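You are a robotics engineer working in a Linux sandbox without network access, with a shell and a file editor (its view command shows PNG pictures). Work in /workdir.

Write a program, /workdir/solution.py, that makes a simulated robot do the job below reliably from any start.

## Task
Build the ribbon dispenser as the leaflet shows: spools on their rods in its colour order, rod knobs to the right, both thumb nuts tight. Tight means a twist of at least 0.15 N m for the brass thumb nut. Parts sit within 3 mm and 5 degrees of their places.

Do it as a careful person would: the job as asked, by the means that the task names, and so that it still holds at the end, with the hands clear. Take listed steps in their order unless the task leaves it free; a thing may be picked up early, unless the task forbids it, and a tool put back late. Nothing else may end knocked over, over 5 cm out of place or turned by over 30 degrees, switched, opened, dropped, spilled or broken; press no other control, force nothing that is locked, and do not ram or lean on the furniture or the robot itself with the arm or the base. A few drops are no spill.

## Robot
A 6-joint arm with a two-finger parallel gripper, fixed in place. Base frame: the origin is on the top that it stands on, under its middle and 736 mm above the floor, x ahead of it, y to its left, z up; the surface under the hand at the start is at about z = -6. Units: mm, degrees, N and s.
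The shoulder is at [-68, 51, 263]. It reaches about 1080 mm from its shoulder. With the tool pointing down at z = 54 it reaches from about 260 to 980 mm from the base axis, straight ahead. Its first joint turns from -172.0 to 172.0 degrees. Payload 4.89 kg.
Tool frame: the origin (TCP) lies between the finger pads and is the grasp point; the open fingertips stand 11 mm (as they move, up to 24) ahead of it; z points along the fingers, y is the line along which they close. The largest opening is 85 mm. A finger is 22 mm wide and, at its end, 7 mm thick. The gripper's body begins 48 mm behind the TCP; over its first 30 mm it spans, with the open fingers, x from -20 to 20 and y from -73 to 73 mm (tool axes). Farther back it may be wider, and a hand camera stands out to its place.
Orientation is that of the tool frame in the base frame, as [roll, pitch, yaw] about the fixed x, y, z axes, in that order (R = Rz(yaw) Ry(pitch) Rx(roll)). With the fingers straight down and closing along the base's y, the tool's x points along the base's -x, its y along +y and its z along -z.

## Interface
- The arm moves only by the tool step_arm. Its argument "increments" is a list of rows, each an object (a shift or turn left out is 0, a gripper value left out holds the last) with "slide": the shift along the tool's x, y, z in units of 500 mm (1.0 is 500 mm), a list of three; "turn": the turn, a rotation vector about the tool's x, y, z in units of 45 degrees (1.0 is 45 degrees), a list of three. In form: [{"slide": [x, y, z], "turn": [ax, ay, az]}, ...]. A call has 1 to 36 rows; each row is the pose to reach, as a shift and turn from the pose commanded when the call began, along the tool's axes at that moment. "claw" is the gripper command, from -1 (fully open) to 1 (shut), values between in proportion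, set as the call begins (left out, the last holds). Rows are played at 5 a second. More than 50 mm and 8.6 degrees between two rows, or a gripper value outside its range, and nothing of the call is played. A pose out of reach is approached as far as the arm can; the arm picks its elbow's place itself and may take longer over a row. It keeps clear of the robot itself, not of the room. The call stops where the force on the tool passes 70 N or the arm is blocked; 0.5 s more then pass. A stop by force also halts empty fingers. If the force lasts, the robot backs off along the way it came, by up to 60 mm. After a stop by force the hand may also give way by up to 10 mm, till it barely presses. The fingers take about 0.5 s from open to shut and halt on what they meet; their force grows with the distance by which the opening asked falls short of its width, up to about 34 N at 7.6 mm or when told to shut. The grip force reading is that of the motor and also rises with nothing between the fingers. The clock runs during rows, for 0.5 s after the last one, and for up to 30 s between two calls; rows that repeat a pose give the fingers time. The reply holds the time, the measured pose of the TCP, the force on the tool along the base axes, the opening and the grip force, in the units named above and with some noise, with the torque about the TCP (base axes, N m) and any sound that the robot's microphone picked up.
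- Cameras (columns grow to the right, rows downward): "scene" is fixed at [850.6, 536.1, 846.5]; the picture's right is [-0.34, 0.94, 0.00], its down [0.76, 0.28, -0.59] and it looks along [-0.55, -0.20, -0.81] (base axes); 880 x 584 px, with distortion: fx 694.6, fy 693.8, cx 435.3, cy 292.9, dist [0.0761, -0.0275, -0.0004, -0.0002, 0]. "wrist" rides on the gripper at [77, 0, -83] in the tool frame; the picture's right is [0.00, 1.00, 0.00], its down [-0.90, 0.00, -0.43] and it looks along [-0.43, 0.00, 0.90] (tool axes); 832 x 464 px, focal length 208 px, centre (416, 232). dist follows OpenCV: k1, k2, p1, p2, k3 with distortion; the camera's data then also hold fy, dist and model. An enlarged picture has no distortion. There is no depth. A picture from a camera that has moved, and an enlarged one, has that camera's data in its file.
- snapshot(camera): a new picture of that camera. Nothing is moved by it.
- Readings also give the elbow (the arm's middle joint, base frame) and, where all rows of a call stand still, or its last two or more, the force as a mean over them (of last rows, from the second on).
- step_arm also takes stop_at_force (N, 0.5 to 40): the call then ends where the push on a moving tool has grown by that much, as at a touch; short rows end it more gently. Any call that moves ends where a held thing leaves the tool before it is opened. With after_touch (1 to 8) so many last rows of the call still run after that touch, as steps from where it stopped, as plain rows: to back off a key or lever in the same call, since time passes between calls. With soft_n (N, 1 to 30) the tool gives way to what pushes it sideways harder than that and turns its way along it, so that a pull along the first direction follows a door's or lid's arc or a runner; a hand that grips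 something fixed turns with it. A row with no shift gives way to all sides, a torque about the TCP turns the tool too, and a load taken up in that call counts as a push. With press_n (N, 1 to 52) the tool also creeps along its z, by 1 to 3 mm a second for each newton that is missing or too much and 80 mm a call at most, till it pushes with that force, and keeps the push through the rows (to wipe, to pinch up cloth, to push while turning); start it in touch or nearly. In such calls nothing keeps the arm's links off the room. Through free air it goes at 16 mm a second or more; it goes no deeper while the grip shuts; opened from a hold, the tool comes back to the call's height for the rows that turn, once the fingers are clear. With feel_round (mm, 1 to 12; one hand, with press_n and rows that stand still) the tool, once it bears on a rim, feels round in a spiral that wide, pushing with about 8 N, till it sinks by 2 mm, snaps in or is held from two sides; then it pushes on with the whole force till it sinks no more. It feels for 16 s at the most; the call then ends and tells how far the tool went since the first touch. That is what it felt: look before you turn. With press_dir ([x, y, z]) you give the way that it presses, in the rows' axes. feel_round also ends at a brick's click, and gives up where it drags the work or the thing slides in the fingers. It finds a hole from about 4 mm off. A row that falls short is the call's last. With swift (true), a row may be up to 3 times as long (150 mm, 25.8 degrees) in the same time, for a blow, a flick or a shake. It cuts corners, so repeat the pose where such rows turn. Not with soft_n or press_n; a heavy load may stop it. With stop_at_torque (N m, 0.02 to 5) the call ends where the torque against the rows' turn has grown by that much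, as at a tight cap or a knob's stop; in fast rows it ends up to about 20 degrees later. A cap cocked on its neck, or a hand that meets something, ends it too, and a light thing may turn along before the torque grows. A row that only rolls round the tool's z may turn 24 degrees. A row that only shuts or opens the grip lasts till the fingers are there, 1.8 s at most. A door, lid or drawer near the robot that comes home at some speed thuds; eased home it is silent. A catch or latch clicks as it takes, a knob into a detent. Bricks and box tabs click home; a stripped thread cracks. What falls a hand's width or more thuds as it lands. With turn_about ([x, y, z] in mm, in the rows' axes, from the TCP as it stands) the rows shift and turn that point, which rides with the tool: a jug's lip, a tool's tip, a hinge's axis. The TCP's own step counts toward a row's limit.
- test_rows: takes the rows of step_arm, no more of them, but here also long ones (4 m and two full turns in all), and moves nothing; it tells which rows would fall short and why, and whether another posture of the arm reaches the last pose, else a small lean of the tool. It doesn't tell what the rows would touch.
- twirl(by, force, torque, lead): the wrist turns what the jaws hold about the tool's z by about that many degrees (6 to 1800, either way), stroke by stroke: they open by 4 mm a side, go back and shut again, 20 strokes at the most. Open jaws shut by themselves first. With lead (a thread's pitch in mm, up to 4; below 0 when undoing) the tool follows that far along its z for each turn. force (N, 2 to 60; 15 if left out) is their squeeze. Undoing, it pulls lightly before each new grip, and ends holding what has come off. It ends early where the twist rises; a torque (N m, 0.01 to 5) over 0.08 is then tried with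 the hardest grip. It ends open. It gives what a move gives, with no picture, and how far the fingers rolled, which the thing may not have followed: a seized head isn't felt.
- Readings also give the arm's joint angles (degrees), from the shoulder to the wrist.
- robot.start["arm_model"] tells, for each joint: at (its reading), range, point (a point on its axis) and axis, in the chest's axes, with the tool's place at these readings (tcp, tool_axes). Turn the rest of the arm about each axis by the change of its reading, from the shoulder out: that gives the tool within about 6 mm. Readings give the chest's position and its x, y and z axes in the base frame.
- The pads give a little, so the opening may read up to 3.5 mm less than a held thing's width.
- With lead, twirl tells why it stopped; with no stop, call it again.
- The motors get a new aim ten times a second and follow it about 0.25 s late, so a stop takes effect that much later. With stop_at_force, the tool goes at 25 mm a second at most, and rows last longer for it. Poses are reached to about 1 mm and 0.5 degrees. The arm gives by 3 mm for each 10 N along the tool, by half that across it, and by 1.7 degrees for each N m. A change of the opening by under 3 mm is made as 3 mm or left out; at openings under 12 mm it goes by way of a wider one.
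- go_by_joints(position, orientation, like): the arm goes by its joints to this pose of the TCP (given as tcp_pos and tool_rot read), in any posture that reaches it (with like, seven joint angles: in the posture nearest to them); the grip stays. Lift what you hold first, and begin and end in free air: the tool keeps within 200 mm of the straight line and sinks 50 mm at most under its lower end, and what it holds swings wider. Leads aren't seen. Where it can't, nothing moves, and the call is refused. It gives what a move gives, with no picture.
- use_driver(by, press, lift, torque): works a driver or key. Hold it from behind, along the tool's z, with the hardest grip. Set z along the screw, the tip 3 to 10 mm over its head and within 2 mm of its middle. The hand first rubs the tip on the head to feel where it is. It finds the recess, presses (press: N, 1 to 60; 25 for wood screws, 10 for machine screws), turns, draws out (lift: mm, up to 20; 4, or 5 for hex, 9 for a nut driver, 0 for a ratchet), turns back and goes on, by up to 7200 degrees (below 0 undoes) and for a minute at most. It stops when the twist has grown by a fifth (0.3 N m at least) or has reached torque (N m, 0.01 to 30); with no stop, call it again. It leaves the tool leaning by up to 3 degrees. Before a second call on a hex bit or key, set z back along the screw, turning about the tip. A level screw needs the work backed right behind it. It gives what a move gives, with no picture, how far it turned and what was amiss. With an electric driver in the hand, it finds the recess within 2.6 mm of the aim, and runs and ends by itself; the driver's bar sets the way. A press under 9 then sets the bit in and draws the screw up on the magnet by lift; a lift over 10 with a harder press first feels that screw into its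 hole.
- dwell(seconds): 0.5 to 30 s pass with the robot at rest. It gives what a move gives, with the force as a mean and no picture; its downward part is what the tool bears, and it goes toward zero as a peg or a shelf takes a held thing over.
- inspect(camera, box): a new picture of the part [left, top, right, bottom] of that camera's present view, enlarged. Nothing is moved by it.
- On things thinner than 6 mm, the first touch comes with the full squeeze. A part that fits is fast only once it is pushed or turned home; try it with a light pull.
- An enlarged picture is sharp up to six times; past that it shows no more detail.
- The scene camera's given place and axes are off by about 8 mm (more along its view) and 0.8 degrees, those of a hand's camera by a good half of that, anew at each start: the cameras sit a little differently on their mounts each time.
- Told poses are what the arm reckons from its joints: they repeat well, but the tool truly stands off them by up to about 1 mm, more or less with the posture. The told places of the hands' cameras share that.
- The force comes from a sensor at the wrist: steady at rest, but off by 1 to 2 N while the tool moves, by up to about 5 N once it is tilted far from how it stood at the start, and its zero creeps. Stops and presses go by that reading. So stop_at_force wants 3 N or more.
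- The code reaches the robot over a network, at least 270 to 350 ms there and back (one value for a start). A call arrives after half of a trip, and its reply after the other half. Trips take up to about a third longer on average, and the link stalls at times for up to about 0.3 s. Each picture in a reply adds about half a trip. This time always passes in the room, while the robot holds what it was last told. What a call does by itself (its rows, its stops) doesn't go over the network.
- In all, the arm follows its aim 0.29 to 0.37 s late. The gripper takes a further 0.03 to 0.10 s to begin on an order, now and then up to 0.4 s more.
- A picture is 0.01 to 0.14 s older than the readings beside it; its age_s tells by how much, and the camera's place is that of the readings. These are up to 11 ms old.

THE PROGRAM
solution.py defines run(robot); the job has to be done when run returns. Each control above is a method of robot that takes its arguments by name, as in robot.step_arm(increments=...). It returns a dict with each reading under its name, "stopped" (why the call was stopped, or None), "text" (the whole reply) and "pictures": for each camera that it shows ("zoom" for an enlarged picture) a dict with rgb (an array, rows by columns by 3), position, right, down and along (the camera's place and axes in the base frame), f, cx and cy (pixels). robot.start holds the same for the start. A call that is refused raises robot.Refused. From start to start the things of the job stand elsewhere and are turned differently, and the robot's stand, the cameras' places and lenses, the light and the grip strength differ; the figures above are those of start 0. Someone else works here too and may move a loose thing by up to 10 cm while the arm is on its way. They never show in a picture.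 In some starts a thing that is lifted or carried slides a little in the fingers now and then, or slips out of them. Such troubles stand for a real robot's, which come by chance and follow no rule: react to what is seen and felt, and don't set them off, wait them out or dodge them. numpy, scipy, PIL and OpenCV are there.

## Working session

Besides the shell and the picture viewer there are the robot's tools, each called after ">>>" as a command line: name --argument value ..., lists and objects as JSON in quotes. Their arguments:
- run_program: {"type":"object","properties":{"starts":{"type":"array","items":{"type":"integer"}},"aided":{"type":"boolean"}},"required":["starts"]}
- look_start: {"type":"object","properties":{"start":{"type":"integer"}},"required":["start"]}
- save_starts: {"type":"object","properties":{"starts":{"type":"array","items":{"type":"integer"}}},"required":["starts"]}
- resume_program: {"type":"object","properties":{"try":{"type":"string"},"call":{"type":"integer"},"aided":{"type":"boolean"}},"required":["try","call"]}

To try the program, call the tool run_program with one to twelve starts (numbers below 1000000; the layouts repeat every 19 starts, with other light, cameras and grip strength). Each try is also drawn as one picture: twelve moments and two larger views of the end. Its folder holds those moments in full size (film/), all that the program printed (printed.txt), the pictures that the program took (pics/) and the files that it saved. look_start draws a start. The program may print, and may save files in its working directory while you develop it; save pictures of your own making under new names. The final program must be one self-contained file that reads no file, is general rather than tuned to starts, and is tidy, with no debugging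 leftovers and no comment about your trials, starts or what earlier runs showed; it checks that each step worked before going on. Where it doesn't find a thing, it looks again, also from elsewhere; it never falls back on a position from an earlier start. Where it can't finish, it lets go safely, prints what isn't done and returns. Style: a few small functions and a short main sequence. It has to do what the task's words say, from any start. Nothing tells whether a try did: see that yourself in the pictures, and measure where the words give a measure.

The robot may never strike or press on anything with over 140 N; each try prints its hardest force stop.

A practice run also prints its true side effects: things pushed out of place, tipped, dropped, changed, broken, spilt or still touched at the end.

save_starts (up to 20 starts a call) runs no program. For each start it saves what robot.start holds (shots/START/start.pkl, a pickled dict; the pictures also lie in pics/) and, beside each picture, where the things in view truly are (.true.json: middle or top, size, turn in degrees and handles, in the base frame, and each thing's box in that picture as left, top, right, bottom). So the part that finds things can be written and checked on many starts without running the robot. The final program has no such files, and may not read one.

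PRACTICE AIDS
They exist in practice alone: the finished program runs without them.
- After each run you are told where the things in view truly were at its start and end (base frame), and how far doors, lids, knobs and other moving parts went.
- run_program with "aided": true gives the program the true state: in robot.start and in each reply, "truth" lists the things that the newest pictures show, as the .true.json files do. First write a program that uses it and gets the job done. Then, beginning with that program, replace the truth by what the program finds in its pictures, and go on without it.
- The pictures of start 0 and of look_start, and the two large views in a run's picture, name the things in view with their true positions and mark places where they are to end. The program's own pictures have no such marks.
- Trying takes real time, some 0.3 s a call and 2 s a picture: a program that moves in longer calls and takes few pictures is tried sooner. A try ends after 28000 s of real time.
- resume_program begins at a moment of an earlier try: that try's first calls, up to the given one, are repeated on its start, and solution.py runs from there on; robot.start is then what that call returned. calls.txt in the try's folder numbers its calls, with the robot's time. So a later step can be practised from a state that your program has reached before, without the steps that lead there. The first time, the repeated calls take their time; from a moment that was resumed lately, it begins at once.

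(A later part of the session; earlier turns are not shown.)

```bash
cd /workdir && sed -n 1010,1513p solution.py
```

```text
    """Of (merit, tool pose, choice) entries, the best choice that the arm reaches."""
    for _, tool, choice in best_first(entry for entry in choices if is_handy(entry[1]))[:80]:
        if arm.can_reach(shift(z=110) @ tool @ shift(z=-65), shift(z=-10) @ tool):
            return choice
    raise Trouble("there is no room for the hand")


def regrips(grip):
    return 1 + regrips(grip.then) if grip.then else 0


def choose_grip(bench, part, grips, heading):
    """The grip on a part that has room, is quick to use and lies near a heading, with the part's turn for it."""
    choices = []
    for rank, grip in enumerate(grips):
        hand = np.vstack([hand_points(grip.opening), hand_points(grip.width + 2)])
        effort = min(4 * rank, 4 + rank / 2) + 5 * regrips(grip)
        for twin in part.kind.twins:
            tool = part.pose @ twin @ grip.tool
            points = apply(tool, hand)
            if tool[2, 2] < -0.47 and points[:, 2].min() > bench.board[2, 3] - 1:
                room = bench.clearance(points, part.pose)
                detour = abs(wrap(heading_and_tilt(tool)[0] - bearing(bench.base[:, 0]) - heading))
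                failures = sum(norm(between(tool, earlier)) < 15 for earlier in bench.failed_grips)
                merit = min(4 * room, room + 6, 14) - effort - detour / 60 - 12 * abs(tool[2, 1]) - 8 * failures
                if room > -6:
                    choices.append((merit, tool, (grip, twin)))
    grip, twin = best_reachable(bench.arm, choices)
    bench.failed_grips.append(part.pose @ twin @ grip.tool)
    return grip, twin


def free_place(bench, kind, source, grip):
    """A pose to put a part down at: on the way, away from the board's edge, with room for this grip and the next."""
    def cost(pose):
        way = apart(pose, source) + apart(pose, bench.base @ shift(y=-120)) + 2 * norm(between(source, pose)[3:])
        ahead = apply(inv(bench.board) @ pose @ grip.tool, (0, 0, 90))
        return way + 1.5 * max(-110 - ahead[1], 0)

    def is_free(pose):
        handy = all(is_handy(pose @ each.tool) for each in grips)
        return handy and bench.clearance(apply(pose, body), source) > 8 and room(pose) > 4

    def room(pose):
        return min(bench.clearance(apply(pose, points), source), 12)

    grips, body = (grip, grip.then or grip), body_points(kind.half)
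    points = np.vstack([body, *(apply(each.tool, hand_points(each.opening)) for each in grips)])
    poses = [bench.board @ shift(x, y) @ turn(z=heading) @ grip.put_down
             for x in range(-240, 321, 20) for y in range(-150, -49, 20) for heading in range(0, 360, 45)]
    choices = []
    for pose in itertools.islice(filter(is_free, sorted(poses, key=cost)), 80):
        seen = bench.overview.shows(apply(pose, body)).all()
        choices.append((room(pose) + 10 * seen - cost(pose) / 60, pose @ grip.tool, pose))
    return best_reachable(bench.arm, choices)


def hover_over(bench, part, grip, twin):
    """Holds the open hand over a part; returns the part's pose, turned for the grip, as seen from there."""
    kind, pose, turned = part.kind, part.pose, part.pose @ twin
    bench.travel(shift(z=55) @ turned @ grip.tool, opening=grip.opening)
    for _ in range(4):
        view = bench.look(pose, np.add(kind.half, 25))
        share, seen = best_first(fit(view, kind.shape, pose @ shift(x), part.play) for x in kind.echoes)[0]
        if share < 0.55:
            break
        turned = min(squared(kind, seen) @ kind.twins, key=lambda new: norm(between(turned, new)[3:]))
        if apart(seen, pose) < 3:
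            return turned
        pose = seen
        bench.arm.move(shift(z=55) @ turned @ grip.tool)
    raise Trouble("the part is not where it was")


def pick(bench, part, grip, twin):
    """Takes hold of a part, and notes how it looks in the fingers."""
    arm, shape = bench.arm, part.kind.shape
    bench.loose, bench.lost[part.name] = [other for other in bench.loose if other is not part], part.pose
    pose = hover_over(bench, part, grip, twin)
    arm.move(shift(z=50) @ pose @ grip.tool)
    arm.move_exactly(pose @ grip.tool)
    arm.grip(max(grip.width - part.kind.squeeze, 0))
    slack = between(arm.pose, pose @ grip.tool) * (1, 0, 1, 0, 1, 0)
    held = bench.held = Hold(part._replace(pose=pose), grip, offset(slack) @ inv(grip.tool), shape)
    view = view_of_held(bench)
    share, seen = fit(view, shape, arm.pose @ held.pose, (0.7,) * 6)
    if share < 0.4:
        part_with(bench)
        raise Trouble("the part sits amiss in the fingers")
    bench.failed_grips.pop()
    centred = shift(y=(inv(arm.pose) @ seen - held.pose)[1, 3]) @ held.pose
    bench.held = held._replace(pose=centred, edges=trace(view, shape, seen, arm.pose @ centred))


def part_with(bench):
    """Notes that the held part no longer goes with the hand."""
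    if bench.held:
        bench.lost[bench.held.part.name], bench.held = bench.arm.pose @ bench.held.pose, None


def still_holding(bench):
    if bench.held and abs(bench.arm.opening - bench.held.grip.width) > 3.5:
        part_with(bench)
    return bench.held is not None


def view_of_held(bench):
    if not still_holding(bench):
        raise Trouble("the part is not in the fingers")
    return bench.arm.look(bench.arm.pose @ bench.held.pose, np.add(bench.held.part.kind.half, 15))


def look_at_held(bench):
    """Measures how far the part has slid in the fingers."""
    view, tool, held = view_of_held(bench), bench.arm.pose, bench.held
    shape = moved(held.edges, held.pose)
    share, pose = fit(view, shape, tool, (0, 0.3, 0, 0, 0, 0))
    slid_share, slid_pose = fit(view, shape, tool, (4, 0.3, 4, 0, 5, 0))
    if slid_share > share + 0.06:
        share, pose = slid_share, slid_pose
    if share < 0.45:
        raise Trouble("the part has slid too far in the fingers")
    bench.held = held._replace(pose=inv(tool) @ pose @ held.pose)


def low_route(bench, goals):
    """A straight way through goals, lifted no more than it takes for the hand and its load to clear things."""
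    load = apply(bench.held.pose, body_points(bench.held.part.kind.half))
    points = np.vstack([hand_points(bench.arm.opening), load])

    def is_clear(pose):
        placed = apply(pose, points)
        return min(bench.clearance(placed), placed[:, 2].min() - bench.board[2, 3]) > 6

    poses = [bench.arm.aim] + path_through((bench.arm.aim, *goals), 15)
    lifts = [next((z for z in range(0, 150, 4) if is_clear(shift(z=z) @ pose)), 150) for pose in poses]
    lifts = [min(max(lifts[:index + 3]), max(lifts[max(index - 2, 0):])) for index in range(len(lifts))]
    route = [shift(z=z) @ pose for z, pose in zip(lifts, poses)]
    return [route[0], *route, route[-1], goals[-1]]


def carry(bench, *poses):
    """Takes the held part to the last of these poses, in free air, and looks how it then sits in the fingers."""
    route = low_route(bench, [pose @ inv(bench.held.pose) for pose in poses])
    if bench.arm.can_reach(*route):
        bench.arm.move(*route, step=16)
    else:
        bench.travel(route[-1], step=25)
    look_at_held(bench)


def guide(bench, pose):
    """Takes the held part a short way, gently."""
    bench.arm.move_exactly(pose @ inv(bench.held.pose))


def height_over(bench, pose):
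    if not still_holding(bench):
        raise Trouble("the part is not in the fingers")
    return (bench.arm.pose @ bench.held.pose - pose)[2, 3]


def lower(bench, pose, force):
    """Lowers the held part till it touches; tells how far it then is above a pose."""
    if not bench.arm.go(shift(z=-5 - force / 2) @ pose @ inv(bench.held.pose), step=2, stop_at_force=force):
        raise Trouble("nothing is felt under the part")
    return height_over(bench, pose)


def insert(bench, pose, depth, force):
    """Lets the held part down into or onto what takes it, feeling round if it catches."""
    arm = bench.arm
    guide(bench, shift(z=depth + 3) @ pose)
    if lower(bench, pose, force) > 2.5:
        arm.play(np.zeros((2, 6)), press_n=force, feel_round=3, press_dir=(-arm.aim[2, :3]).tolist())
        arm.aim = arm.pose
        if height_over(bench, pose) > 2.5:
            raise Trouble("the part does not go in")


def release(bench, spread=8):
    """Opens the fingers a little and draws them back."""
    arm = bench.arm
    arm.grip(min(arm.opening + spread, 85))
    part_with(bench)
    arm.move(arm.aim @ shift(z=-60), step=12)


def put_down(bench, pose):
    depth = 18 if bench.held.part.kind.rack else 7
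    carry(bench, shift(z=depth + 3) @ pose)
    insert(bench, pose, depth, 4)
    release(bench, 14)


def take(bench, part, heading):
    """Gets a part into a grip in which it can be fitted, putting it down in between if need be."""
    grip, twin = choose_grip(bench, part, part.kind.grips, heading)
    while grip.then:
        pose = free_place(bench, part.kind, part.pose @ twin, grip)
        pick(bench, part, grip, twin)
        put_down(bench, pose)
        level = 1 - abs(pose[2, :3])
        if level.min() > 0.02:
            raise Trouble("the part lay askew and has been laid flat")
        part = part._replace(pose=pose, play=np.r_[5 * level, 3 - 3 * level].round())
        grip, twin = choose_grip(bench, part, [grip.then], heading)
    pick(bench, part, grip, twin)


def misfit(bench, part):
    """How far the camera sees a part from its place, along the dispenser's axes; infinite if it is not seen."""
    pose, (shape, least) = bench.base @ part.pose, FITTED.get(part.kind, (part.kind.shape, 0.4))
    spread = np.r_[1 - 0.8 * abs(pose[2, :3]), 0.7, 0.7, 0.7] * part.play
    share, seen = fit(bench.look(pose, np.add(part.kind.half, 25)), shape, pose, spread)
    return (inv(bench.base) @ seen - part.pose)[:3, 3] if share > least else np.full(3, np.inf)


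def is_seated(bench, part, tolerance):
    """Tells whether a part is seen at its place, from here or else from above."""
    if norm(misfit(bench, part)) < tolerance:
        return True
    bench.travel(gaze(bench.base @ part.pose, 170, 10), opening=85)
    bench.look_at_base()
    return norm(misfit(bench, part)) < tolerance


def confirm(bench, part):
    """Counts a part as built if it is seen at its place."""
    bench.lost[part.name] = bench.base @ part.pose
    if not is_seated(bench, part, 3.5):
        raise Trouble(f"the {part.kind.name} does not sit at its place")
    bench.built.append(part)
    del bench.lost[part.name]


def let_go(bench):
    """Puts what the hand holds back where it lay, or else beside the base, and draws the hand back."""
    with suppress(Trouble):
        if still_holding(bench):
            kind, pose = bench.held.part.kind, bench.held.part.pose
            if bench.over_base(apply(pose, body_points(kind.half))):
                pose = free_place(bench, kind, pose, bench.held.grip)
            return put_down(bench, pose)
    with suppress(Trouble):
        if bench.arm.opening < 80:
            release(bench)


# ---------------------------------------------------------------- the leaflet's steps

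ROWS = {47: ("teal", "purple", "blue"), -13: ("pink", "red", "yellow")}    # by y, from left to right
SPOOL_LANES = (-18, -24.5), (5, -1.5), (23, 22.5)                          # x on the way down and at rest
ROD_PATH = ((50, 56, 15), (39, 52.5, 15), (33, 51, 15), (27, 51.2, 15), (22, 52.3, 9), (12, 50.2, 8), (4, 51, 5.5),
            (-11, 50.2, 4.5), (-19, 51.2, 3), (-30, 54.3, 0), (-65.7, 54.3, 0))   # tip: x, z, slope
ROD_FEELERS = (0, -1.5), (0, 1.5), (0, -3), (0, 3), (1.5, -0.5), (-1.5, -0.5), (0, 4.5), (0, -4.5)  # y, z
END_PLAY = 3.8                                                             # between a centred row and a panel
THREAD_PITCH, HALF_STROKE, TIGHT = 1.0, 135.0, 0.15
TRIES = 10


def get_bearings(bench):
    bench.sight_base()
    bench.calibrate()
    for place in LOOKOUTS[2::-1]:
        bench.survey(bench.board @ shift(*place))
    bench.racks = [(bench.on_board(part.pose) @ shift(x), half) for part in bench.loose for x, half in part.kind.rack]


def fit_panel(bench, x):
    take(bench, bench.locate("panel"), 270)
    place = shift(x, 17, 37.5) @ turn(z=270 if bench.held.grip is PANEL.grips[0] else 90)
    carry(bench, bench.base @ shift(z=22) @ place)
    bench.look_at_base()
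    insert(bench, bench.base @ place, 14, 8)
    release(bench)
    confirm(bench, Part("panel", PANEL, place))


def row_at(bench, y):
    return [part for part in bench.built if part.pose[1, 3] == y]


def check_cradle(bench, spools):
    """Makes sure that spools still lie in their cradle; if one does not, takes out those that came after it."""
    for spool in spools:
        if not is_seated(bench, spool._replace(play=(1.5, 1.5, 3, 1, 1, 1)), 7):
            while (last := bench.built.pop()) is not spool:
                bench.lost[last.name] = bench.base @ last.pose
                take(bench, bench.locate(last.name), 180)
                let_go(bench)
            bench.lost[spool.name] = bench.base @ spool.pose
            raise Trouble(f"the {spool.name} spool has left its place")


def fit_spool(bench, colour, lane, y):
    """Brings a spool round the base and in from the front; in the front row the hand tips away from the back one."""
    def at(*point):
        return bench.base @ shift(*point) @ stance

    stance = turn(z=180) @ turn(x=-15 if y < 0 else 0) @ turn(y=90)
    take(bench, bench.locate(colour), 135)
    side = np.clip(between(bench.base, bench.held.part.pose)[0], -100, 100)
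    carry(bench, at(side, -123, 34), at(lane[0] / 2, -123, 55), at(lane[0] / 2, -83, 56))
    bench.look_at_base()
    for point in ((lane[0], -75, 55), (lane[0], y, 55), (lane[1], y, 51)):
        guide(bench, at(*point))
    if lower(bench, at(lane[1], y, 48), 4) > 3:
        raise Trouble("the spool does not sit in the cradle")
    release(bench, 5.5)
    confirm(bench, Part(colour, SPOOL, shift(lane[1], y, 48) @ stance))
    check_cradle(bench, row_at(bench, y)[:-1])


def progress(bench, pose, y):
    """How many points of its path through a row a rod at this pose has passed."""
    tip = apply(inv(bench.base) @ pose, (ROD.half[0], 0, 0))
    in_row = norm(tip[1:] - (y, 55)) < 14 and pose[:3, 0] @ bench.base[:3, 0] < -0.8
    return sum(x > tip[0] for x, *_ in ROD_PATH) if in_row else 0


def thread(bench, y):
    """Feeds the held rod through a row of spools; backs it out again if it finds no way."""
    def feed(index, feeler, force):
        x, z, slope = ROD_PATH[index]
        pose = bench.base @ shift(x, y + feeler[0], z + feeler[1]) @ turn(z=180) @ turn(y=slope) @ shift(-ROD.half[0])
        return not bench.arm.go(pose @ inv(bench.held.pose), step=3, stop_at_force=force)

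    reached = farthest = progress(bench, bench.arm.pose @ bench.held.pose, y) - 1
    feeler, feelers = (0, 0), list(ROD_FEELERS)
    while reached < len(ROD_PATH) - 1:
        if feed(reached + 1, feeler, 3.5):
            reached += 1
            if reached > farthest + 1:
                farthest, feelers = reached, list(ROD_FEELERS)
        elif not still_holding(bench):
            raise Trouble("the part is not in the fingers")
        elif feelers:
            feeler, reached = feelers.pop(0), max(reached - 1, 0)
            feed(reached, feeler, 6)
        else:
            for index in range(reached, -1, -1):
                feed(index, (0, 0), 10)
            raise Trouble("the rod catches")


def draw_rod(bench, rod, rod_error, spool_error):
    """Shifts a rod by its knob. If its spools are not off by as much, it first runs them against a panel."""
    arm, along, lead = bench.arm, bench.base[:3, 0], rod_error - spool_error
    arm.move_exactly(bench.base @ shift(rod_error) @ rod.pose @ ROD.grips[0].tool)
    arm.grip(0)
    if abs(lead) > 1.8:
        arm.nudge(along, -rod_error - np.copysign(END_PLAY, lead))
        arm.nudge(along, np.copysign(END_PLAY, lead))
    else:
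        arm.nudge(along, -spool_error)
    release(bench)


def centre_row(bench, y):
    """Draws a rod along till it and the spools that ride on it are all close to their places."""
    left, _, right, rod = row_at(bench, y)
    grip = ROD.grips[0]
    for distance in (60, 70, 80, 65, 75):
        bench.travel(bench.base @ rod.pose @ grip.tool @ shift(z=-distance), opening=grip.opening)
        bench.look_at_base()
        errors = np.array([misfit(bench, part)[0] for part in (rod, left, right)])
        if abs(errors).max() < 1.9:
            return
        if np.isfinite(errors).all():
            draw_rod(bench, rod, errors[0], errors[1:].mean())


def fit_rod(bench, y):
    """The rod drags the spools against the left panel; so it goes in a little too far and brings them back."""
    place, rod = shift(5, y, 53) @ turn(z=180), bench.locate("rod")
    if "rod" in bench.lost and not progress(bench, rod.pose, y):
        check_cradle(bench, row_at(bench, y))
    take(bench, rod, 180)
    if not progress(bench, bench.held.part.pose, y):
        carry(bench, bench.base @ shift(118, 0, 22) @ place @ turn(y=15))
        bench.look_at_base()
    thread(bench, y)
    bench.arm.go(shift(z=-1) @ bench.arm.aim, stop_at_force=3)
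    bench.arm.nudge(bench.base[:3, 0], END_PLAY)
    release(bench)
    bench.built[-3:] = [spool._replace(pose=shift(x, y, 51.5) @ turn(y=90))
                        for spool, x in zip(bench.built[-3:], (-23.5, 0, 23.5))]
    confirm(bench, Part("rod", ROD, place, (6, 1, 1.5, 1, 1, 1)))
    centre_row(bench, y)


def fit_bar(bench):
    place = shift(0, -70, 34.5) @ turn(z=180)
    take(bench, bench.locate("bar"), 180)
    carry(bench, bench.base @ shift(120, -60, 10) @ place)
    carry(bench, bench.base @ shift(z=28) @ place)
    bench.look_at_base()
    insert(bench, bench.base @ place, 20, 5)
    release(bench)
    confirm(bench, Part("bar", BAR, place))


def roll(arm, angle, step, sink=0.0, **options):
    """Turns the tool about its own z."""
    count = int(abs(angle) / step) + 1
    return arm.play(np.linspace(np.zeros(6), (0, 0, sink, 0, 0, angle), count + 1)[1:], **options)


def tighten(arm, zero):
    """Turns on by degrees till the twist is twice what counts as tight; returns the greatest twist."""
    twists = [0.0]
    while len(twists) < 18 and twists[-1] < 2 * TIGHT:
        roll(arm, 3, 5)
        twists.append(arm.reply["ft_torque"][2] - zero)
    return max(twists)


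def screw_down(arm):
    """Runs the held nut down in strokes with a light grip, then tightens it with a firm one."""
    home = homeward(arm.pose)
    start = shift(z=2) @ shift(*arm.pose[:3, 3]) @ pointing(home + HALF_STROKE)
    light_grip = np.interp(arm.reply["finger_force"], (20, 30), (19.5, 23.5))
    for count in range(14):
        before = heading_and_tilt(arm.aim)[0]
        stroke = max(before - home + HALF_STROKE, 0)
        seated = roll(arm, stroke, 15, THREAD_PITCH * stroke / 360, stop_at_torque=0.1) or count > 8
        after = heading_and_tilt(arm.aim)[0]
        start = shift(z=THREAD_PITCH * (after - before) / 360) @ start
        arm.grip(31)
        arm.move(shift(z=8) @ arm.aim)      # the open fingers have to pass over a panel's corner
        roll(arm, after - home - HALF_STROKE, 24)
        arm.move(shift(z=8) @ start, start)
        zero = arm.reply["ft_torque"][2]
        arm.grip(0 if seated else light_grip)
        if abs(arm.opening - NUT.grips[0].width) > 3.5 or arm.reply["finger_force"] < 3:
            raise Trouble("the nut is not on its stud")
        if seated and tighten(arm, zero) > 1.35 * TIGHT:
            return
    raise Trouble("the nut does not get tight")


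def fit_nut(bench, stud):
    heading = homeward(bench.base @ stud) + HALF_STROKE - bearing(bench.base[:, 0])
    place = stud @ shift(z=46.5) @ turn(z=heading)
    take(bench, bench.locate("nut"), heading)
    if apart(bench.held.part.pose, bench.base @ stud) > 3:
        carry(bench, bench.base @ shift(z=20) @ place)
        bench.look_at_base()
        insert(bench, bench.base @ shift(z=6) @ place, 5, 4)
    part_with(bench)
    screw_down(bench.arm)
    release(bench, 5.5)
    confirm(bench, Part("nut", NUT, place))


def steps():
    yield "right panel", fit_panel, (40.5,)
    yield "left panel", fit_panel, (-40.5,)
    for y, colours in ROWS.items():
        for colour, lane in zip(colours, SPOOL_LANES):
            yield f"{colour} spool", fit_spool, (colour, lane, y)
        yield f"rod of the {colours[0]} spool's row", fit_rod, (y,)
    yield "guide bar", fit_bar, ()
    yield "left nut", fit_nut, (STUDS[0],)
    yield "right nut", fit_nut, (STUDS[1],)


def build(bench):
    """Works through the steps, beginning one anew if it goes wrong; returns the titles of those left."""
    tries = Counter()
    while (left := list(steps())[len(bench.built):]) and tries[left[0][0]] < TRIES:
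        title, step, arguments = left[0]
        tries[title] += 1
        try:
            if not bench.racks:
                get_bearings(bench)
            step(bench, *arguments)
        except Trouble as trouble:
            print(f"{title}: {trouble}.")
            let_go(bench)
    return [title for title, *_ in left]


def inspect_work(bench):
    """Lifts the hand clear and looks at the dispenser; returns the titles of the parts that are not at their places."""
    doubtful = [(title, part) for (title, *_), part in zip(steps(), bench.built)]
    for lean, swing in ((15, 0), (15, 90), (15, -90)):
        with suppress(Trouble):
            if doubtful:
                bench.travel(gaze(bench.base @ shift(z=50), 220, lean, swing), opening=85)
                bench.look_at_base()
                doubtful = [(title, part) for title, part in doubtful if norm(misfit(bench, part)) > 3]
    return [title for title, _ in doubtful]


def run(robot):
    bench = Bench(robot)
    left = build(bench)
    for rod in (part for part in bench.built if part.kind is ROD):
        with suppress(Trouble):
            centre_row(bench, rod.pose[1, 3])
    left = inspect_work(bench) + left
    print("Not done: " + ", ".join(left) if left else "The dispenser is built.")
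```

```bash
cd /workdir && cat /tmp/t1.py | head -50; cat tools/chk.py
```

```text
exec(open('/workdir/tools/pairs.py').read())
P=load('nut'); tiles=[]
for o in P:
    v=mk(o['view']); s,seen=fit(v,NUT.shape,o['prior'],(0.7,)*6)
    hp=inv(v.tool)@o['prior']; c=shift(y=(inv(v.tool)@seen-hp)[1,3])@hp
    E=trace(v,NUT.shape,seen,v.tool@c); sh=moved(E,c)
    for n,p in o['later'].items():
        w=mk(p); a,pa=fit(w,sh,w.tool,(0,.3,0,0,0,0)); b,pb=fit(w,sh,w.tool,(4,.3,4,0,5,0))
        if b>a+.03 or a<.85 or o['run']=='8005':
            print(o['run'],n,len(E),f'{s:.2f} {a:.2f} {b:.2f}',between(w.tool@c,pb@c))
            if b>a+.03:
                row=[]
                for x,q in ((v,v.tool),(w,pa),(w,pb)):
                    im=x.rgb.copy(); r=x.facing(sh,q); px,nn=x.draw(r,q); f=x.match(r,q,.7)[2]
                    for u,m,g in zip(px,nn,f):
                        d=np.array([-m[1],m[0]])*9; cv2.line(im,np.int32(u-d),np.int32(u+d),(0,255,0) if g else (255,0,255),2)
                    m=np.int32(x.project((x.tool@c)[:3,3])); row.append(cv2.getRectSubPix(im,(330,330),tuple(map(float,m))))
                tiles.append(np.hstack(row))
if len(tiles)%2: tiles.append(0*tiles[0])
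cv2.imwrite('/tmp/t1.png',np.vstack([np.hstack(tiles[i:i+2]) for i in range(0,len(tiles),2)])[...,::-1])
import re,sys,numpy as np
P={'green side panel':[(-40.5,17,37.5),(40.5,17,37.5)],'spool rod':[(5,47,53),(5,-13,53)],
'teal ribbon spool':[(-23.5,47,51.5)],'purple ribbon spool':[(0,47,51.5)],'blue ribbon spool':[(23.5,47,51.5)],
'pink ribbon spool':[(-23.5,-13,51.5)],'red ribbon spool':[(0,-13,51.5)],'yellow ribbon spool':[(23.5,-13,51.5)],
'guide bar':[(0,-70,34.5)],'brass thumb nut':[(-50,-70,46.5),(50,-70,46.5)]}
for line in open(sys.argv[1]):
    if not line.strip(): continue
    s,rest=line.split(':',1)
    it=[(m[0].strip(),np.array(eval(m[1])),float(m[2])) for m in re.findall(r'([a-z ]+) middle (\[.*?\]), turned (\S+)',rest)]
    b=[i for i in it if i[0]=='dispenser base'][0]
    a=np.radians(b[2]);R=np.array([[np.cos(a),np.sin(a),0],[-np.sin(a),np.cos(a),0],[0,0,1]])
    out=[]
    for n,p,t in it:
        if n in P:
            q=R@(p-b[1])+(0,0,25)
            e=min((q-np.array(x) for x in P[n]),key=np.linalg.norm)
            ang=0 if 'nut' in n else (t-b[2]+45)%90-45
            out.append((np.linalg.norm(e),n,e.round(1),ang))
    out.sort(key=lambda o:-o[0])
    print(s,len(out),'parts; worst:',[(round(o[0],1),o[1],o[2].tolist()) for o in out[:2]],'max angle',max(abs(o[3]) for o in out))
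```

```bash
cd /workdir && timeout 500 python3 /tmp/t1.py 2>&1 | tail -20; cmp solution.py /tmp/final_v7.py && echo same
```

```text
032_start1 110 48 0.96 0.91 0.96 [ 0.  -0.3 -0.1  0.   0.1  0. ]
032_start3 113 46 0.94 0.17 0.89 [ 0.5 -0.1 -2.9  0.  -0.4  0. ]
033_start10 167 48 0.96 0.90 0.98 [ 0.1 -0.2 -0.2  0.   0.   0. ]
038_start13 149 47 0.96 0.62 0.96 [-0.8 -0.1  0.2  0.   0.   0. ]
038_start13 155 48 0.96 0.94 0.98 [-0.   0.1  0.5 -0.   0.   0. ]
039_start110 110 48 0.96 0.94 0.98 [-0.2  0.1  0.   0.   0.1 -0. ]
039_start321 114 47 0.96 0.89 1.00 [-0.3  0.1  0.2 -0.   0.1  0. ]
039_start401 118 48 0.92 0.90 0.96 [-0.2  0.1  0.4  0.  -0.2  0. ]
043_start1068 120 44 0.86 0.86 0.93 [ 0.2 -0.3 -0.  -0.   0.5  0. ]
043_start1088 113 49 0.96 0.88 0.94 [-0.3  0.1  0.2  0.   0.1 -0. ]
043_start1108 112 52 1.00 0.88 0.92 [ 0.3 -0.3  0.1  0.   0.1 -0. ]
043_start1129 117 46 0.88 0.93 0.98 [0.7 0.3 0.3 0.  0.3 0. ]
043_start1149 126 47 0.90 0.94 0.98 [ 0.  -0.1  0.1  0.   0.1  0. ]
044_start2005 185 49 0.94 0.79 0.81 [ 0.3  0.3 -0.  -0.  -0.2  0. ]
045_start2065 143 36 0.65 0.72 0.81 [ 0.1  0.1  0.3 -0.  -0.1  0. ]
046_start3014 118 46 0.94 0.85 0.83 [ 0.3 -0.  -0.1 -0.   0.2 -0. ]
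055_start4082 118 46 0.94 0.93 0.98 [-0.   0.1  0.2  0.  -0.1  0. ]
055_start4082 124 50 0.94 0.94 0.98 [-0.  -0.2  0.1 -0.   0.1  0. ]
8005 0 48 0.96 0.94 0.94 [ 0.1  0.   0.2  0.   0.2 -0. ]
8005 0 52 1.00 0.96 0.96 [-0.  -0.  -0.  -0.   0.1  0. ]
same
```

>>> run_program --starts '[8006,8007,8008,8009,8010,8011]'

```text
start 8006: the program ran to its end; ended at 1318 s after 611 calls; force stops 0; side effects: none; picture: runs/073_start8006/film.png
truly, at the start (base frame, mm): green side panel middle [350.0, -111.0, 37.0], turned -48.0 degrees; green side panel middle [388.0, -151.0, 37.0], turned -48.0 degrees; spool rod middle [576.0, -371.0, 22.0], turned 132.0 degrees; spool rod middle [614.0, -411.0, 22.0], turned 132.0 degrees; pink ribbon spool middle [242.0, -170.0, 16.0], turned -48.0 degrees; red ribbon spool middle [545.0, -523.0, 16.0], turned -48.0 degrees; yellow ribbon spool middle [414.0, -506.0, 16.0], turned -48.0 degrees; teal ribbon spool middle [217.0, -297.0, 16.0], turned 18.0 degrees; purple ribbon spool middle [481.0, -453.0, 16.0], turned -48.0 degrees; blue ribbon spool middle [306.0, -233.0, 16.0], turned -48.0 degrees; guide bar middle [654.0, -450.0, 22.0], turned 42.0 degrees; brass thumb nut middle [290.0, -349.0, 13.0], turned -132.0 degrees; brass thumb nut middle [394.0, -438.0, 13.0], turned 46.0 degrees; dispenser base middle [441.0, -299.0, 30.0], turned -48.0 degrees; leaflet middle [597.0, -40.0, 132.0], turned -46.0 degrees; cream work board middle [423.0, -316.0, 10.0], turned -48.0 degrees
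truly, at the end (base frame, mm): green side panel middle [426.0, -257.0, 43.0], turned -48.0 degrees; green side panel middle [481.0, -317.0, 43.0], turned -48.0 degrees; spool rod middle [479.0, -270.0, 58.0], turned -138.0 degrees; spool rod middle [434.0, -311.0, 58.0], turned -138.0 degrees; pink ribbon spool middle [416.0, -291.0, 57.0], turned -138.0 degrees; red ribbon spool middle [431.0, -307.0, 57.0], turned 42.0 degrees; yellow ribbon spool middle [446.0, -323.0, 57.0], turned 42.0 degrees; teal ribbon spool middle [462.0, -251.0, 57.0], turned -138.0 degrees; purple ribbon spool middle [477.0, -268.0, 57.0], turned 42.0 degrees; blue ribbon spool middle [492.0, -284.0, 57.0], turned -138.0 degrees; guide bar middle [390.0, -346.0, 40.0], turned 133.0 degrees; brass thumb nut middle [423.0, -383.0, 52.0], turned -140.0 degrees; brass thumb nut middle [356.0, -309.0, 52.0], turned 37.0 degrees; dispenser base middle [441.0, -299.0, 30.0], turned -48.0 degrees; cream work board middle [423.0, -316.0, 10.0], turned -48.0 degrees; leaflet middle [597.0, -40.0, 132.0], turned -46.0 degrees
The dispenser is built.

start 8007: the program ran to its end; ended at 1340 s after 643 calls; force stops 0; side effects: none; picture: runs/073_start8007/film.png
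truly, at the start (base frame, mm): green side panel middle [347.0, 197.0, 36.0], turned 1.0 degrees; green side panel middle [402.0, 198.0, 36.0], turned 1.0 degrees; spool rod middle [692.0, 195.0, 21.0], turned -179.0 degrees; spool rod middle [747.0, 196.0, 21.0], turned -179.0 degrees; pink ribbon spool middle [320.0, 76.0, 16.0], turned 1.0 degrees; red ribbon spool middle [785.0, 70.0, 16.0], turned 1.0 degrees; yellow ribbon spool middle [687.0, -17.0, 16.0], turned 1.0 degrees; teal ribbon spool middle [413.0, -44.0, 16.0], turned 161.0 degrees; purple ribbon spool middle [690.0, 69.0, 16.0], turned 1.0 degrees; blue ribbon spool middle [399.0, 40.0, 16.0], turned 62.0 degrees; guide bar middle [802.0, 201.0, 21.0], turned 91.0 degrees; brass thumb nut middle [493.0, -11.0, 12.0], turned -99.0 degrees; brass thumb nut middle [586.0, -9.0, 12.0], turned 1.0 degrees; leaflet middle [659.0, 408.0, 131.0], turned 2.0 degrees; dispenser base middle [548.0, 141.0, 30.0], turned 1.0 degrees; cream work board middle [549.0, 116.0, 10.0], turned 1.0 degrees
truly, at the end (base frame, mm): green side panel middle [507.0, 157.0, 42.0], turned 1.0 degrees; green side panel middle [588.0, 158.0, 42.0], turned 1.0 degrees; spool rod middle [552.0, 187.0, 57.0], turned -90.0 degrees; spool rod middle [551.0, 128.0, 57.0], turned -89.0 degrees; pink ribbon spool middle [525.0, 128.0, 56.0], turned -90.0 degrees; red ribbon spool middle [547.0, 128.0, 56.0], turned 91.0 degrees; yellow ribbon spool middle [570.0, 128.0, 56.0], turned -90.0 degrees; teal ribbon spool middle [525.0, 187.0, 56.0], turned 90.0 degrees; purple ribbon spool middle [547.0, 187.0, 56.0], turned -90.0 degrees; blue ribbon spool middle [569.0, 187.0, 56.0], turned -90.0 degrees; guide bar middle [549.0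, 71.0, 39.0], turned -179.0 degrees; brass thumb nut middle [599.0, 71.0, 51.0], turned -110.0 degrees; brass thumb nut middle [499.0, 70.0, 51.0], turned -13.0 degrees; dispenser base middle [548.0, 140.0, 30.0], turned 1.0 degrees; cream work board middle [549.0, 116.0, 10.0], turned 1.0 degrees; leaflet middle [659.0, 408.0, 131.0], turned 2.0 degrees
The dispenser is built.

start 8008: the program ran to its end; ended at 1328 s after 630 calls; force stops 0; side effects: none; picture: runs/073_start8008/film.png
truly, at the start (base frame, mm): green side panel middle [66.0, 375.0, 32.0], turned 52.0 degrees; green side panel middle [100.0, 418.0, 32.0], turned 52.0 degrees; spool rod middle [286.0, 639.0, 17.0], turned -128.0 degrees; spool rod middle [321.0, 682.0, 17.0], turned -128.0 degrees; pink ribbon spool middle [141.0, 277.0, 11.0], turned 52.0 degrees; red ribbon spool middle [441.0, 632.0, 11.0], turned 52.0 degrees; yellow ribbon spool middle [446.0, 501.0, 11.0], turned 52.0 degrees; teal ribbon spool middle [299.0, 242.0, 10.0], turned -171.0 degrees; purple ribbon spool middle [383.0, 557.0, 11.0], turned 52.0 degrees; blue ribbon spool middle [176.0, 343.0, 11.0], turned 128.0 degrees; guide bar middle [352.0, 728.0, 17.0], turned 142.0 degrees; brass thumb nut middle [312.0, 398.0, 8.0], turned -21.0 degrees; brass thumb nut middle [376.0, 428.0, 8.0], turned 52.0 degrees
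truly, at the end (base frame, mm): green side panel middle [197.0, 473.0, 38.0], turned 51.0 degrees; green side panel middle [248.0, 536.0, 38.0], turned 51.0 degrees; spool rod middle [202.0, 528.0, 53.0], turned -39.0 degrees; spool rod middle [249.0, 490.0, 53.0], turned -39.0 degrees; pink ribbon spool middle [232.0, 469.0, 52.0], turned 141.0 degrees; red ribbon spool middle [246.0, 486.0, 52.0], turned 141.0 degrees; yellow ribbon spool middle [260.0, 503.0, 52.0], turned -39.0 degrees; teal ribbon spool middle [185.0, 506.0, 52.0], turned 141.0 degrees; purple ribbon spool middle [199.0, 524.0, 52.0], turned 141.0 degrees; blue ribbon spool middle [213.0, 541.0, 52.0], turned 141.0 degrees; guide bar middle [291.0, 449.0, 35.0], turned 51.0 degrees; brass thumb nut middle [259.0, 411.0, 47.0], turned -5.0 degrees; brass thumb nut middle [322.0, 489.0, 47.0], turned 43.0 degrees; dispenser base middle [236.0, 494.0, 25.0], turned 51.0 degrees; cream work board middle [256.0, 479.0, 5.0], turned 52.0 degrees; leaflet middle [33.0, 692.0, 127.0], turned 47.0 degrees
red spool: the part is not where it was.
The dispenser is built.

start 8009: the program ran to its end; ended at 1341 s after 625 calls; force stops 0; side effects: none; picture: runs/073_start8009/film.png
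truly, at the start (base frame, mm): green side panel middle [328.0, 201.0, 31.0], turned 5.0 degrees; green side panel middle [383.0, 206.0, 31.0], turned 5.0 degrees; spool rod middle [672.0, 223.0, 16.0], turned -175.0 degrees; spool rod middle [727.0, 228.0, 16.0], turned -175.0 degrees; pink ribbon spool middle [309.0, 79.0, 10.0], turned 5.0 degrees; red ribbon spool middle [773.0, 105.0, 10.0], turned 5.0 degrees; yellow ribbon spool middle [653.0, 11.0, 10.0], turned 159.0 degrees; teal ribbon spool middle [420.0, -55.0, 9.0], turned -9.0 degrees; purple ribbon spool middle [679.0, 97.0, 10.0], turned 5.0 degrees; blue ribbon spool middle [398.0, 92.0, 10.0], turned 5.0 degrees; guide bar middle [782.0, 237.0, 16.0], turned 95.0 degrees; brass thumb nut middle [467.0, 24.0, 7.0], turned -123.0 degrees; brass thumb nut middle [571.0, 42.0, 7.0], turned -106.0 degrees; leaflet middle [567.0, 456.0, 126.0], turned 4.0 degrees; orange t-shirt middle [-1.0, 276.0, 24.0], its own corners (two of the hem, then the upper outer ends) [[32.0, 292.0, 0.0], [5.0, 293.0, -5.0], [-66.0, 355.0, -6.0], [36.0, 177.0, -5.0]], the middle of its top edge [-43.0, 254.0, -5.0], 21% lying open; dispenser base middle [533.0, 159.0, 24.0], turned 5.0 degrees
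truly, at the end (base frame, mm): green side panel middle [491.0, 172.0, 37.0], turned 5.0 degrees; green side panel middle [572.0, 179.0, 37.0], turned 5.0 degrees; spool rod middle [533.0, 206.0, 52.0], turned -85.0 degrees; spool rod middle [540.0, 146.0, 52.0], turned -85.0 degrees; pink ribbon spool middle [512.0, 144.0, 51.0], turned -85.0 degrees; red ribbon spool middle [534.0, 146.0, 51.0], turned 95.0 degrees; yellow ribbon spool middle [556.0, 148.0, 51.0], turned 95.0 degrees; teal ribbon spool middle [507.0, 204.0, 51.0], turned -85.0 degrees; purple ribbon spool middle [529.0, 206.0, 51.0], turned -85.0 degrees; blue ribbon spool middle [551.0, 207.0, 51.0], turned -85.0 degrees; guide bar middle [540.0, 89.0, 34.0], turned -175.0 degrees; brass thumb nut middle [589.0, 94.0, 46.0], turned -124.0 degrees; brass thumb nut middle [489.0, 85.0, 46.0], turned -98.0 degrees; dispenser base middle [533.0, 159.0, 24.0], turned 5.0 degrees; cream work board middle [535.0, 134.0, 4.0], turned 5.0 degrees; leaflet middle [567.0, 456.0, 126.0], turned 4.0 degrees
pink spool: the part is not where it was.
The dispenser is built.

start 8010: the program ran to its end; ended at 1249 s after 626 calls; force stops 0; side effects: none; picture: runs/073_start8010/film.png
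truly, at the start (base frame, mm): green side panel middle [76.0, 364.0, 36.0], turned 48.0 degrees; green side panel middle [113.0, 405.0, 36.0], turned 48.0 degrees; spool rod middle [311.0, 615.0, 22.0], turned -132.0 degrees; spool rod middle [348.0, 657.0, 22.0], turned -132.0 degrees; pink ribbon spool middle [146.0, 262.0, 16.0], turned 48.0 degrees; red ribbon spool middle [466.0, 600.0, 16.0], turned 48.0 degrees; yellow ribbon spool middle [463.0, 469.0, 16.0], turned 48.0 degrees; teal ribbon spool middle [327.0, 290.0, 16.0], turned 119.0 degrees; purple ribbon spool middle [403.0, 529.0, 16.0], turned 48.0 degrees; blue ribbon spool middle [202.0, 332.0, 16.0], turned 48.0 degrees; guide bar middle [382.0, 701.0, 21.0], turned 138.0 degrees; brass thumb nut middle [360.0, 378.0, 12.0], turned 1.0 degrees; brass thumb nut middle [381.0, 430.0, 12.0], turned -155.0 degrees; leaflet middle [-6.0, 604.0, 131.0], turned 43.0 degrees; dispenser base middle [254.0, 474.0, 30.0], turned 48.0 degrees; cream work board middle [272.0, 457.0, 10.0], turned 48.0 degrees
truly, at the end (base frame, mm): green side panel middle [214.0, 454.0, 42.0], turned 48.0 degrees; green side panel middle [268.0, 514.0, 42.0], turned 48.0 degrees; spool rod middle [221.0, 507.0, 58.0], turned -42.0 degrees; spool rod middle [267.0, 467.0, 58.0], turned -42.0 degrees; pink ribbon spool middle [249.0, 448.0, 56.0], turned 138.0 degrees; red ribbon spool middle [264.0, 464.0, 56.0], turned 138.0 degrees; yellow ribbon spool middle [278.0, 480.0, 56.0], turned 138.0 degrees; teal ribbon spool middle [203.0, 488.0, 56.0], turned -42.0 degrees; purple ribbon spool middle [218.0, 504.0, 56.0], turned -42.0 degrees; blue ribbon spool middle [233.0, 520.0, 56.0], turned 138.0 degrees; guide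 bar middle [305.0, 426.0, 39.0], turned 48.0 degrees; brass thumb nut middle [339.0, 463.0, 51.0], turned -13.0 degrees; brass thumb nut middle [272.0, 389.0, 51.0], turned -149.0 degrees; dispenser base middle [253.0, 473.0, 30.0], turned 48.0 degrees; cream work board middle [272.0, 457.0, 10.0], turned 48.0 degrees; leaflet middle [-6.0, 604.0, 131.0], turned 43.0 degrees
The dispenser is built.

start 8011: the program ran to its end; ended at 1263 s after 590 calls; force stops 0; side effects: none; picture: runs/073_start8011/film.png
truly, at the start (base frame, mm): green side panel middle [322.0, 177.0, 31.0], turned 2.0 degrees; green side panel middle [377.0, 179.0, 31.0], turned 2.0 degrees; spool rod middle [667.0, 182.0, 16.0], turned -178.0 degrees; spool rod middle [722.0, 185.0, 16.0], turned -178.0 degrees; pink ribbon spool middle [297.0, 55.0, 11.0], turned 2.0 degrees; red ribbon spool middle [760.0, 52.0, 11.0], turned 173.0 degrees; yellow ribbon spool middle [666.0, -29.0, 11.0], turned 2.0 degrees; teal ribbon spool middle [330.0, -89.0, 9.0], turned -82.0 degrees; purple ribbon spool middle [670.0, 73.0, 11.0], turned 83.0 degrees; blue ribbon spool middle [387.0, 64.0, 11.0], turned 2.0 degrees; guide bar middle [777.0, 191.0, 16.0], turned 92.0 degrees; brass thumb nut middle [469.0, -22.0, 7.0], turned -114.0 degrees; brass thumb nut middle [590.0, -44.0, 7.0], turned 169.0 degrees; cream work board middle [526.0, 100.0, 5.0], turned 2.0 degrees; dispenser base middle [525.0, 125.0, 25.0], turned 2.0 degrees
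truly, at the end (base frame, mm): green side panel middle [483.0, 140.0, 37.0], turned 2.0 degrees; green side panel middle [565.0, 143.0, 37.0], turned 2.0 degrees; spool rod middle [528.0, 172.0, 52.0], turned -88.0 degrees; spool rod middle [530.0, 112.0, 52.0], turned -88.0 degrees; pink ribbon spool middle [504.0, 111.0, 51.0], turned -88.0 degrees; red ribbon spool middle [526.0, 112.0, 51.0], turned -88.0 degrees; yellow ribbon spool middle [548.0, 113.0, 51.0], turned -88.0 degrees; teal ribbon spool middle [500.0, 172.0, 51.0], turned 92.0 degrees; purple ribbon spool middle [523.0, 172.0, 51.0], turned -88.0 degrees; blue ribbon spool middle [545.0, 173.0, 51.0], turned -88.0 degrees; guide bar middle [528.0, 55.0, 34.0], turned -177.0 degrees; brass thumb nut middle [478.0, 53.0, 46.0], turned -119.0 degrees; brass thumb nut middle [578.0, 57.0, 46.0], turned 154.0 degrees; dispenser base middle [525.0, 125.0, 25.0], turned 2.0 degrees; cream work board middle [526.0, 100.0, 5.0], turned 2.0 degrees; leaflet middle [500.0, 398.0, 126.0], turned -3.0 degrees
The dispenser is built.
```

```bash
cd /workdir && cat > /tmp/e73.txt <<'EOF'
8006: green side panel middle [426.0, -257.0, 43.0], turned -48.0 degrees; green side panel middle [481.0, -317.0, 43.0], turned -48.0 degrees; spool rod middle [479.0, -270.0, 58.0], turned -138.0 degrees; spool rod middle [434.0, -311.0, 58.0], turned -138.0 degrees; pink ribbon spool middle [416.0, -291.0, 57.0], turned -138.0 degrees; red ribbon spool middle [431.0, -307.0, 57.0], turned 42.0 degrees; yellow ribbon spool middle [446.0, -323.0, 57.0], turned 42.0 degrees; teal ribbon spool middle [462.0, -251.0, 57.0], turned -138.0 degrees; purple ribbon spool middle [477.0, -268.0, 57.0], turned 42.0 degrees; blue ribbon spool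 middle [492.0, -284.0, 57.0], turned -138.0 degrees; guide bar middle [390.0, -346.0, 40.0], turned 133.0 degrees; brass thumb nut middle [423.0, -383.0, 52.0], turned -140.0 degrees; brass thumb nut middle [356.0, -309.0, 52.0], turned 37.0 degrees; dispenser base middle [441.0, -299.0, 30.0], turned -48.0 degrees
8007: green side panel middle [507.0, 157.0, 42.0], turned 1.0 degrees; green side panel middle [588.0, 158.0, 42.0], turned 1.0 degrees; spool rod middle [552.0, 187.0, 57.0], turned -90.0 degrees; spool rod middle [551.0, 128.0, 57.0], turned -89.0 degrees; pink ribbon spool middle [525.0, 128.0, 56.0], turned -90.0 degrees; red ribbon spool middle [547.0, 128.0, 56.0], turned 91.0 degrees; yellow ribbon spool middle [570.0, 128.0, 56.0], turned -90.0 degrees; teal ribbon spool middle [525.0, 187.0, 56.0], turned 90.0 degrees; purple ribbon spool middle [547.0, 187.0, 56.0], turned -90.0 degrees; blue ribbon spool middle [569.0, 187.0, 56.0], turned -90.0 degrees; guide bar middle [549.0, 71.0, 39.0], turned -179.0 degrees; brass thumb nut middle [599.0, 71.0, 51.0], turned -110.0 degrees; brass thumb nut middle [499.0, 70.0, 51.0], turned -13.0 degrees; dispenser base middle [548.0, 140.0, 30.0], turned 1.0 degrees
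8008: green side panel middle [197.0, 473.0, 38.0], turned 51.0 degrees; green side panel middle [248.0, 536.0, 38.0], turned 51.0 degrees; spool rod middle [202.0, 528.0, 53.0], turned -39.0 degrees; spool rod middle [249.0, 490.0, 53.0], turned -39.0 degrees; pink ribbon spool middle [232.0, 469.0, 52.0], turned 141.0 degrees; red ribbon spool middle [246.0, 486.0, 52.0], turned 141.0 degrees; yellow ribbon spool middle [260.0, 503.0, 52.0], turned -39.0 degrees; teal ribbon spool middle [185.0, 506.0, 52.0], turned 141.0 degrees; purple ribbon spool middle [199.0, 524.0, 52.0], turned 141.0 degrees; blue ribbon spool middle [213.0, 541.0, 52.0], turned 141.0 degrees; guide bar middle [291.0, 449.0, 35.0], turned 51.0 degrees; brass thumb nut middle [259.0, 411.0, 47.0], turned -5.0 degrees; brass thumb nut middle [322.0, 489.0, 47.0], turned 43.0 degrees; dispenser base middle [236.0, 494.0, 25.0], turned 51.0 degrees
8009: green side panel middle [491.0, 172.0, 37.0], turned 5.0 degrees; green side panel middle [572.0, 179.0, 37.0], turned 5.0 degrees; spool rod middle [533.0, 206.0, 52.0], turned -85.0 degrees; spool rod middle [540.0, 146.0, 52.0], turned -85.0 degrees; pink ribbon spool middle [512.0, 144.0, 51.0], turned -85.0 degrees; red ribbon spool middle [534.0, 146.0, 51.0], turned 95.0 degrees; yellow ribbon spool middle [556.0, 148.0, 51.0], turned 95.0 degrees; teal ribbon spool middle [507.0, 204.0, 51.0], turned -85.0 degrees; purple ribbon spool middle [529.0, 206.0, 51.0], turned -85.0 degrees; blue ribbon spool middle [551.0, 207.0, 51.0], turned -85.0 degrees; guide bar middle [540.0, 89.0, 34.0], turned -175.0 degrees; brass thumb nut middle [589.0, 94.0, 46.0], turned -124.0 degrees; brass thumb nut middle [489.0, 85.0, 46.0], turned -98.0 degrees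; dispenser base middle [533.0, 159.0, 24.0], turned 5.0 degrees
8010: green side panel middle [214.0, 454.0, 42.0], turned 48.0 degrees; green side panel middle [268.0, 514.0, 42.0], turned 48.0 degrees; spool rod middle [221.0, 507.0, 58.0], turned -42.0 degrees; spool rod middle [267.0, 467.0, 58.0], turned -42.0 degrees; pink ribbon spool middle [249.0, 448.0, 56.0], turned 138.0 degrees; red ribbon spool middle [264.0, 464.0, 56.0], turned 138.0 degrees; yellow ribbon spool middle [278.0, 480.0, 56.0], turned 138.0 degrees; teal ribbon spool middle [203.0, 488.0, 56.0], turned -42.0 degrees; purple ribbon spool middle [218.0, 504.0, 56.0], turned -42.0 degrees; blue ribbon spool middle [233.0, 520.0, 56.0], turned 138.0 degrees; guide bar middle [305.0, 426.0, 39.0], turned 48.0 degrees; brass thumb nut middle [339.0, 463.0, 51.0], turned -13.0 degrees; brass thumb nut middle [272.0, 389.0, 51.0], turned -149.0 degrees; dispenser base middle [253.0, 473.0, 30.0], turned 48.0 degrees
8011: green side panel middle [483.0, 140.0, 37.0], turned 2.0 degrees; green side panel middle [565.0, 143.0, 37.0], turned 2.0 degrees; spool rod middle [528.0, 172.0, 52.0], turned -88.0 degrees; spool rod middle [530.0, 112.0, 52.0], turned -88.0 degrees; pink ribbon spool middle [504.0, 111.0, 51.0], turned -88.0 degrees; red ribbon spool middle [526.0, 112.0, 51.0], turned -88.0 degrees; yellow ribbon spool middle [548.0, 113.0, 51.0], turned -88.0 degrees; teal ribbon spool middle [500.0, 172.0, 51.0], turned 92.0 degrees; purple ribbon spool middle [523.0, 172.0, 51.0], turned -88.0 degrees; blue ribbon spool middle [545.0, 173.0, 51.0], turned -88.0 degrees; guide bar middle [528.0, 55.0, 34.0], turned -177.0 degrees; brass thumb nut middle [478.0, 53.0, 46.0], turned -119.0 degrees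; brass thumb nut middle [578.0, 57.0, 46.0], turned 154.0 degrees; dispenser base middle [525.0, 125.0, 25.0], turned 2.0 degrees
EOF
python3 tools/chk.py /tmp/e73.txt; head -5 runs/073_start8006/calls.txt; tail -30 runs/073_start8006/calls.txt | cut -c1-200
```

```text
8006 13 parts; worst: [(np.float64(2.5), 'yellow ribbon spool', [-2.3, 0.7, 0.5]), (np.float64(2.1), 'teal ribbon spool', [1.9, 0.7, 0.5])] max angle 1.0
8007 13 parts; worst: [(np.float64(2.6), 'spool rod', [-2.2, 0.9, -1.0]), (np.float64(1.9), 'yellow ribbon spool', [-1.7, 0.6, -0.5])] max angle 1.0
8008 13 parts; worst: [(np.float64(1.7), 'pink ribbon spool', [1.6, 0.4, 0.5]), (np.float64(1.6), 'blue ribbon spool', [-1.4, 0.5, 0.5])] max angle 0.0
8009 13 parts; worst: [(np.float64(1.7), 'blue ribbon spool', [-1.4, -0.8, 0.5]), (np.float64(1.6), 'yellow ribbon spool', [-1.5, 0.0, 0.5])] max angle 0.0
8010 13 parts; worst: [(np.float64(2.4), 'pink ribbon spool', [2.2, -0.8, -0.5]), (np.float64(2.1), 'blue ribbon spool', [-2.0, -0.7, -0.5])] max angle 0.0
8011 13 parts; worst: [(np.float64(2.1), 'pink ribbon spool', [2.0, -0.3, -0.5]), (np.float64(1.9), 'blue ribbon spool', [-1.8, 0.3, -0.5])] max angle 1.0
1 1.8 s step_arm
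2 2.2 s test_rows
3 3.9 s step_arm
4 4.3 s inspect
5 10.8 s test_rows
582 1283.5 s step_arm
583 1284.7 s step_arm
584 1286.4 s step_arm
585 1289.5 s step_arm
586 1289.9 s inspect
587 1295.9 s step_arm
588 1296.3 s inspect
589 1297.2 s inspect
590 1297.8 s inspect
591 1298.7 s inspect
592 1301.7 s step_arm
593 1302.1 s inspect
594 1302.8 s inspect
595 1303.4 s inspect
596 1304.3 s inspect
597 1307.3 s step_arm
598 1307.7 s inspect
599 1308.4 s inspect
600 1309.1 s inspect
601 1309.9 s inspect
602 1310.7 s inspect
603 1311.6 s inspect
604 1312.4 s inspect
605 1313.1 s inspect
606 1313.9 s inspect
607 1314.6 s inspect
608 1315.5 s inspect
609 1316.1 s inspect
610 1316.8 s inspect
611 1317.6 s inspect
```

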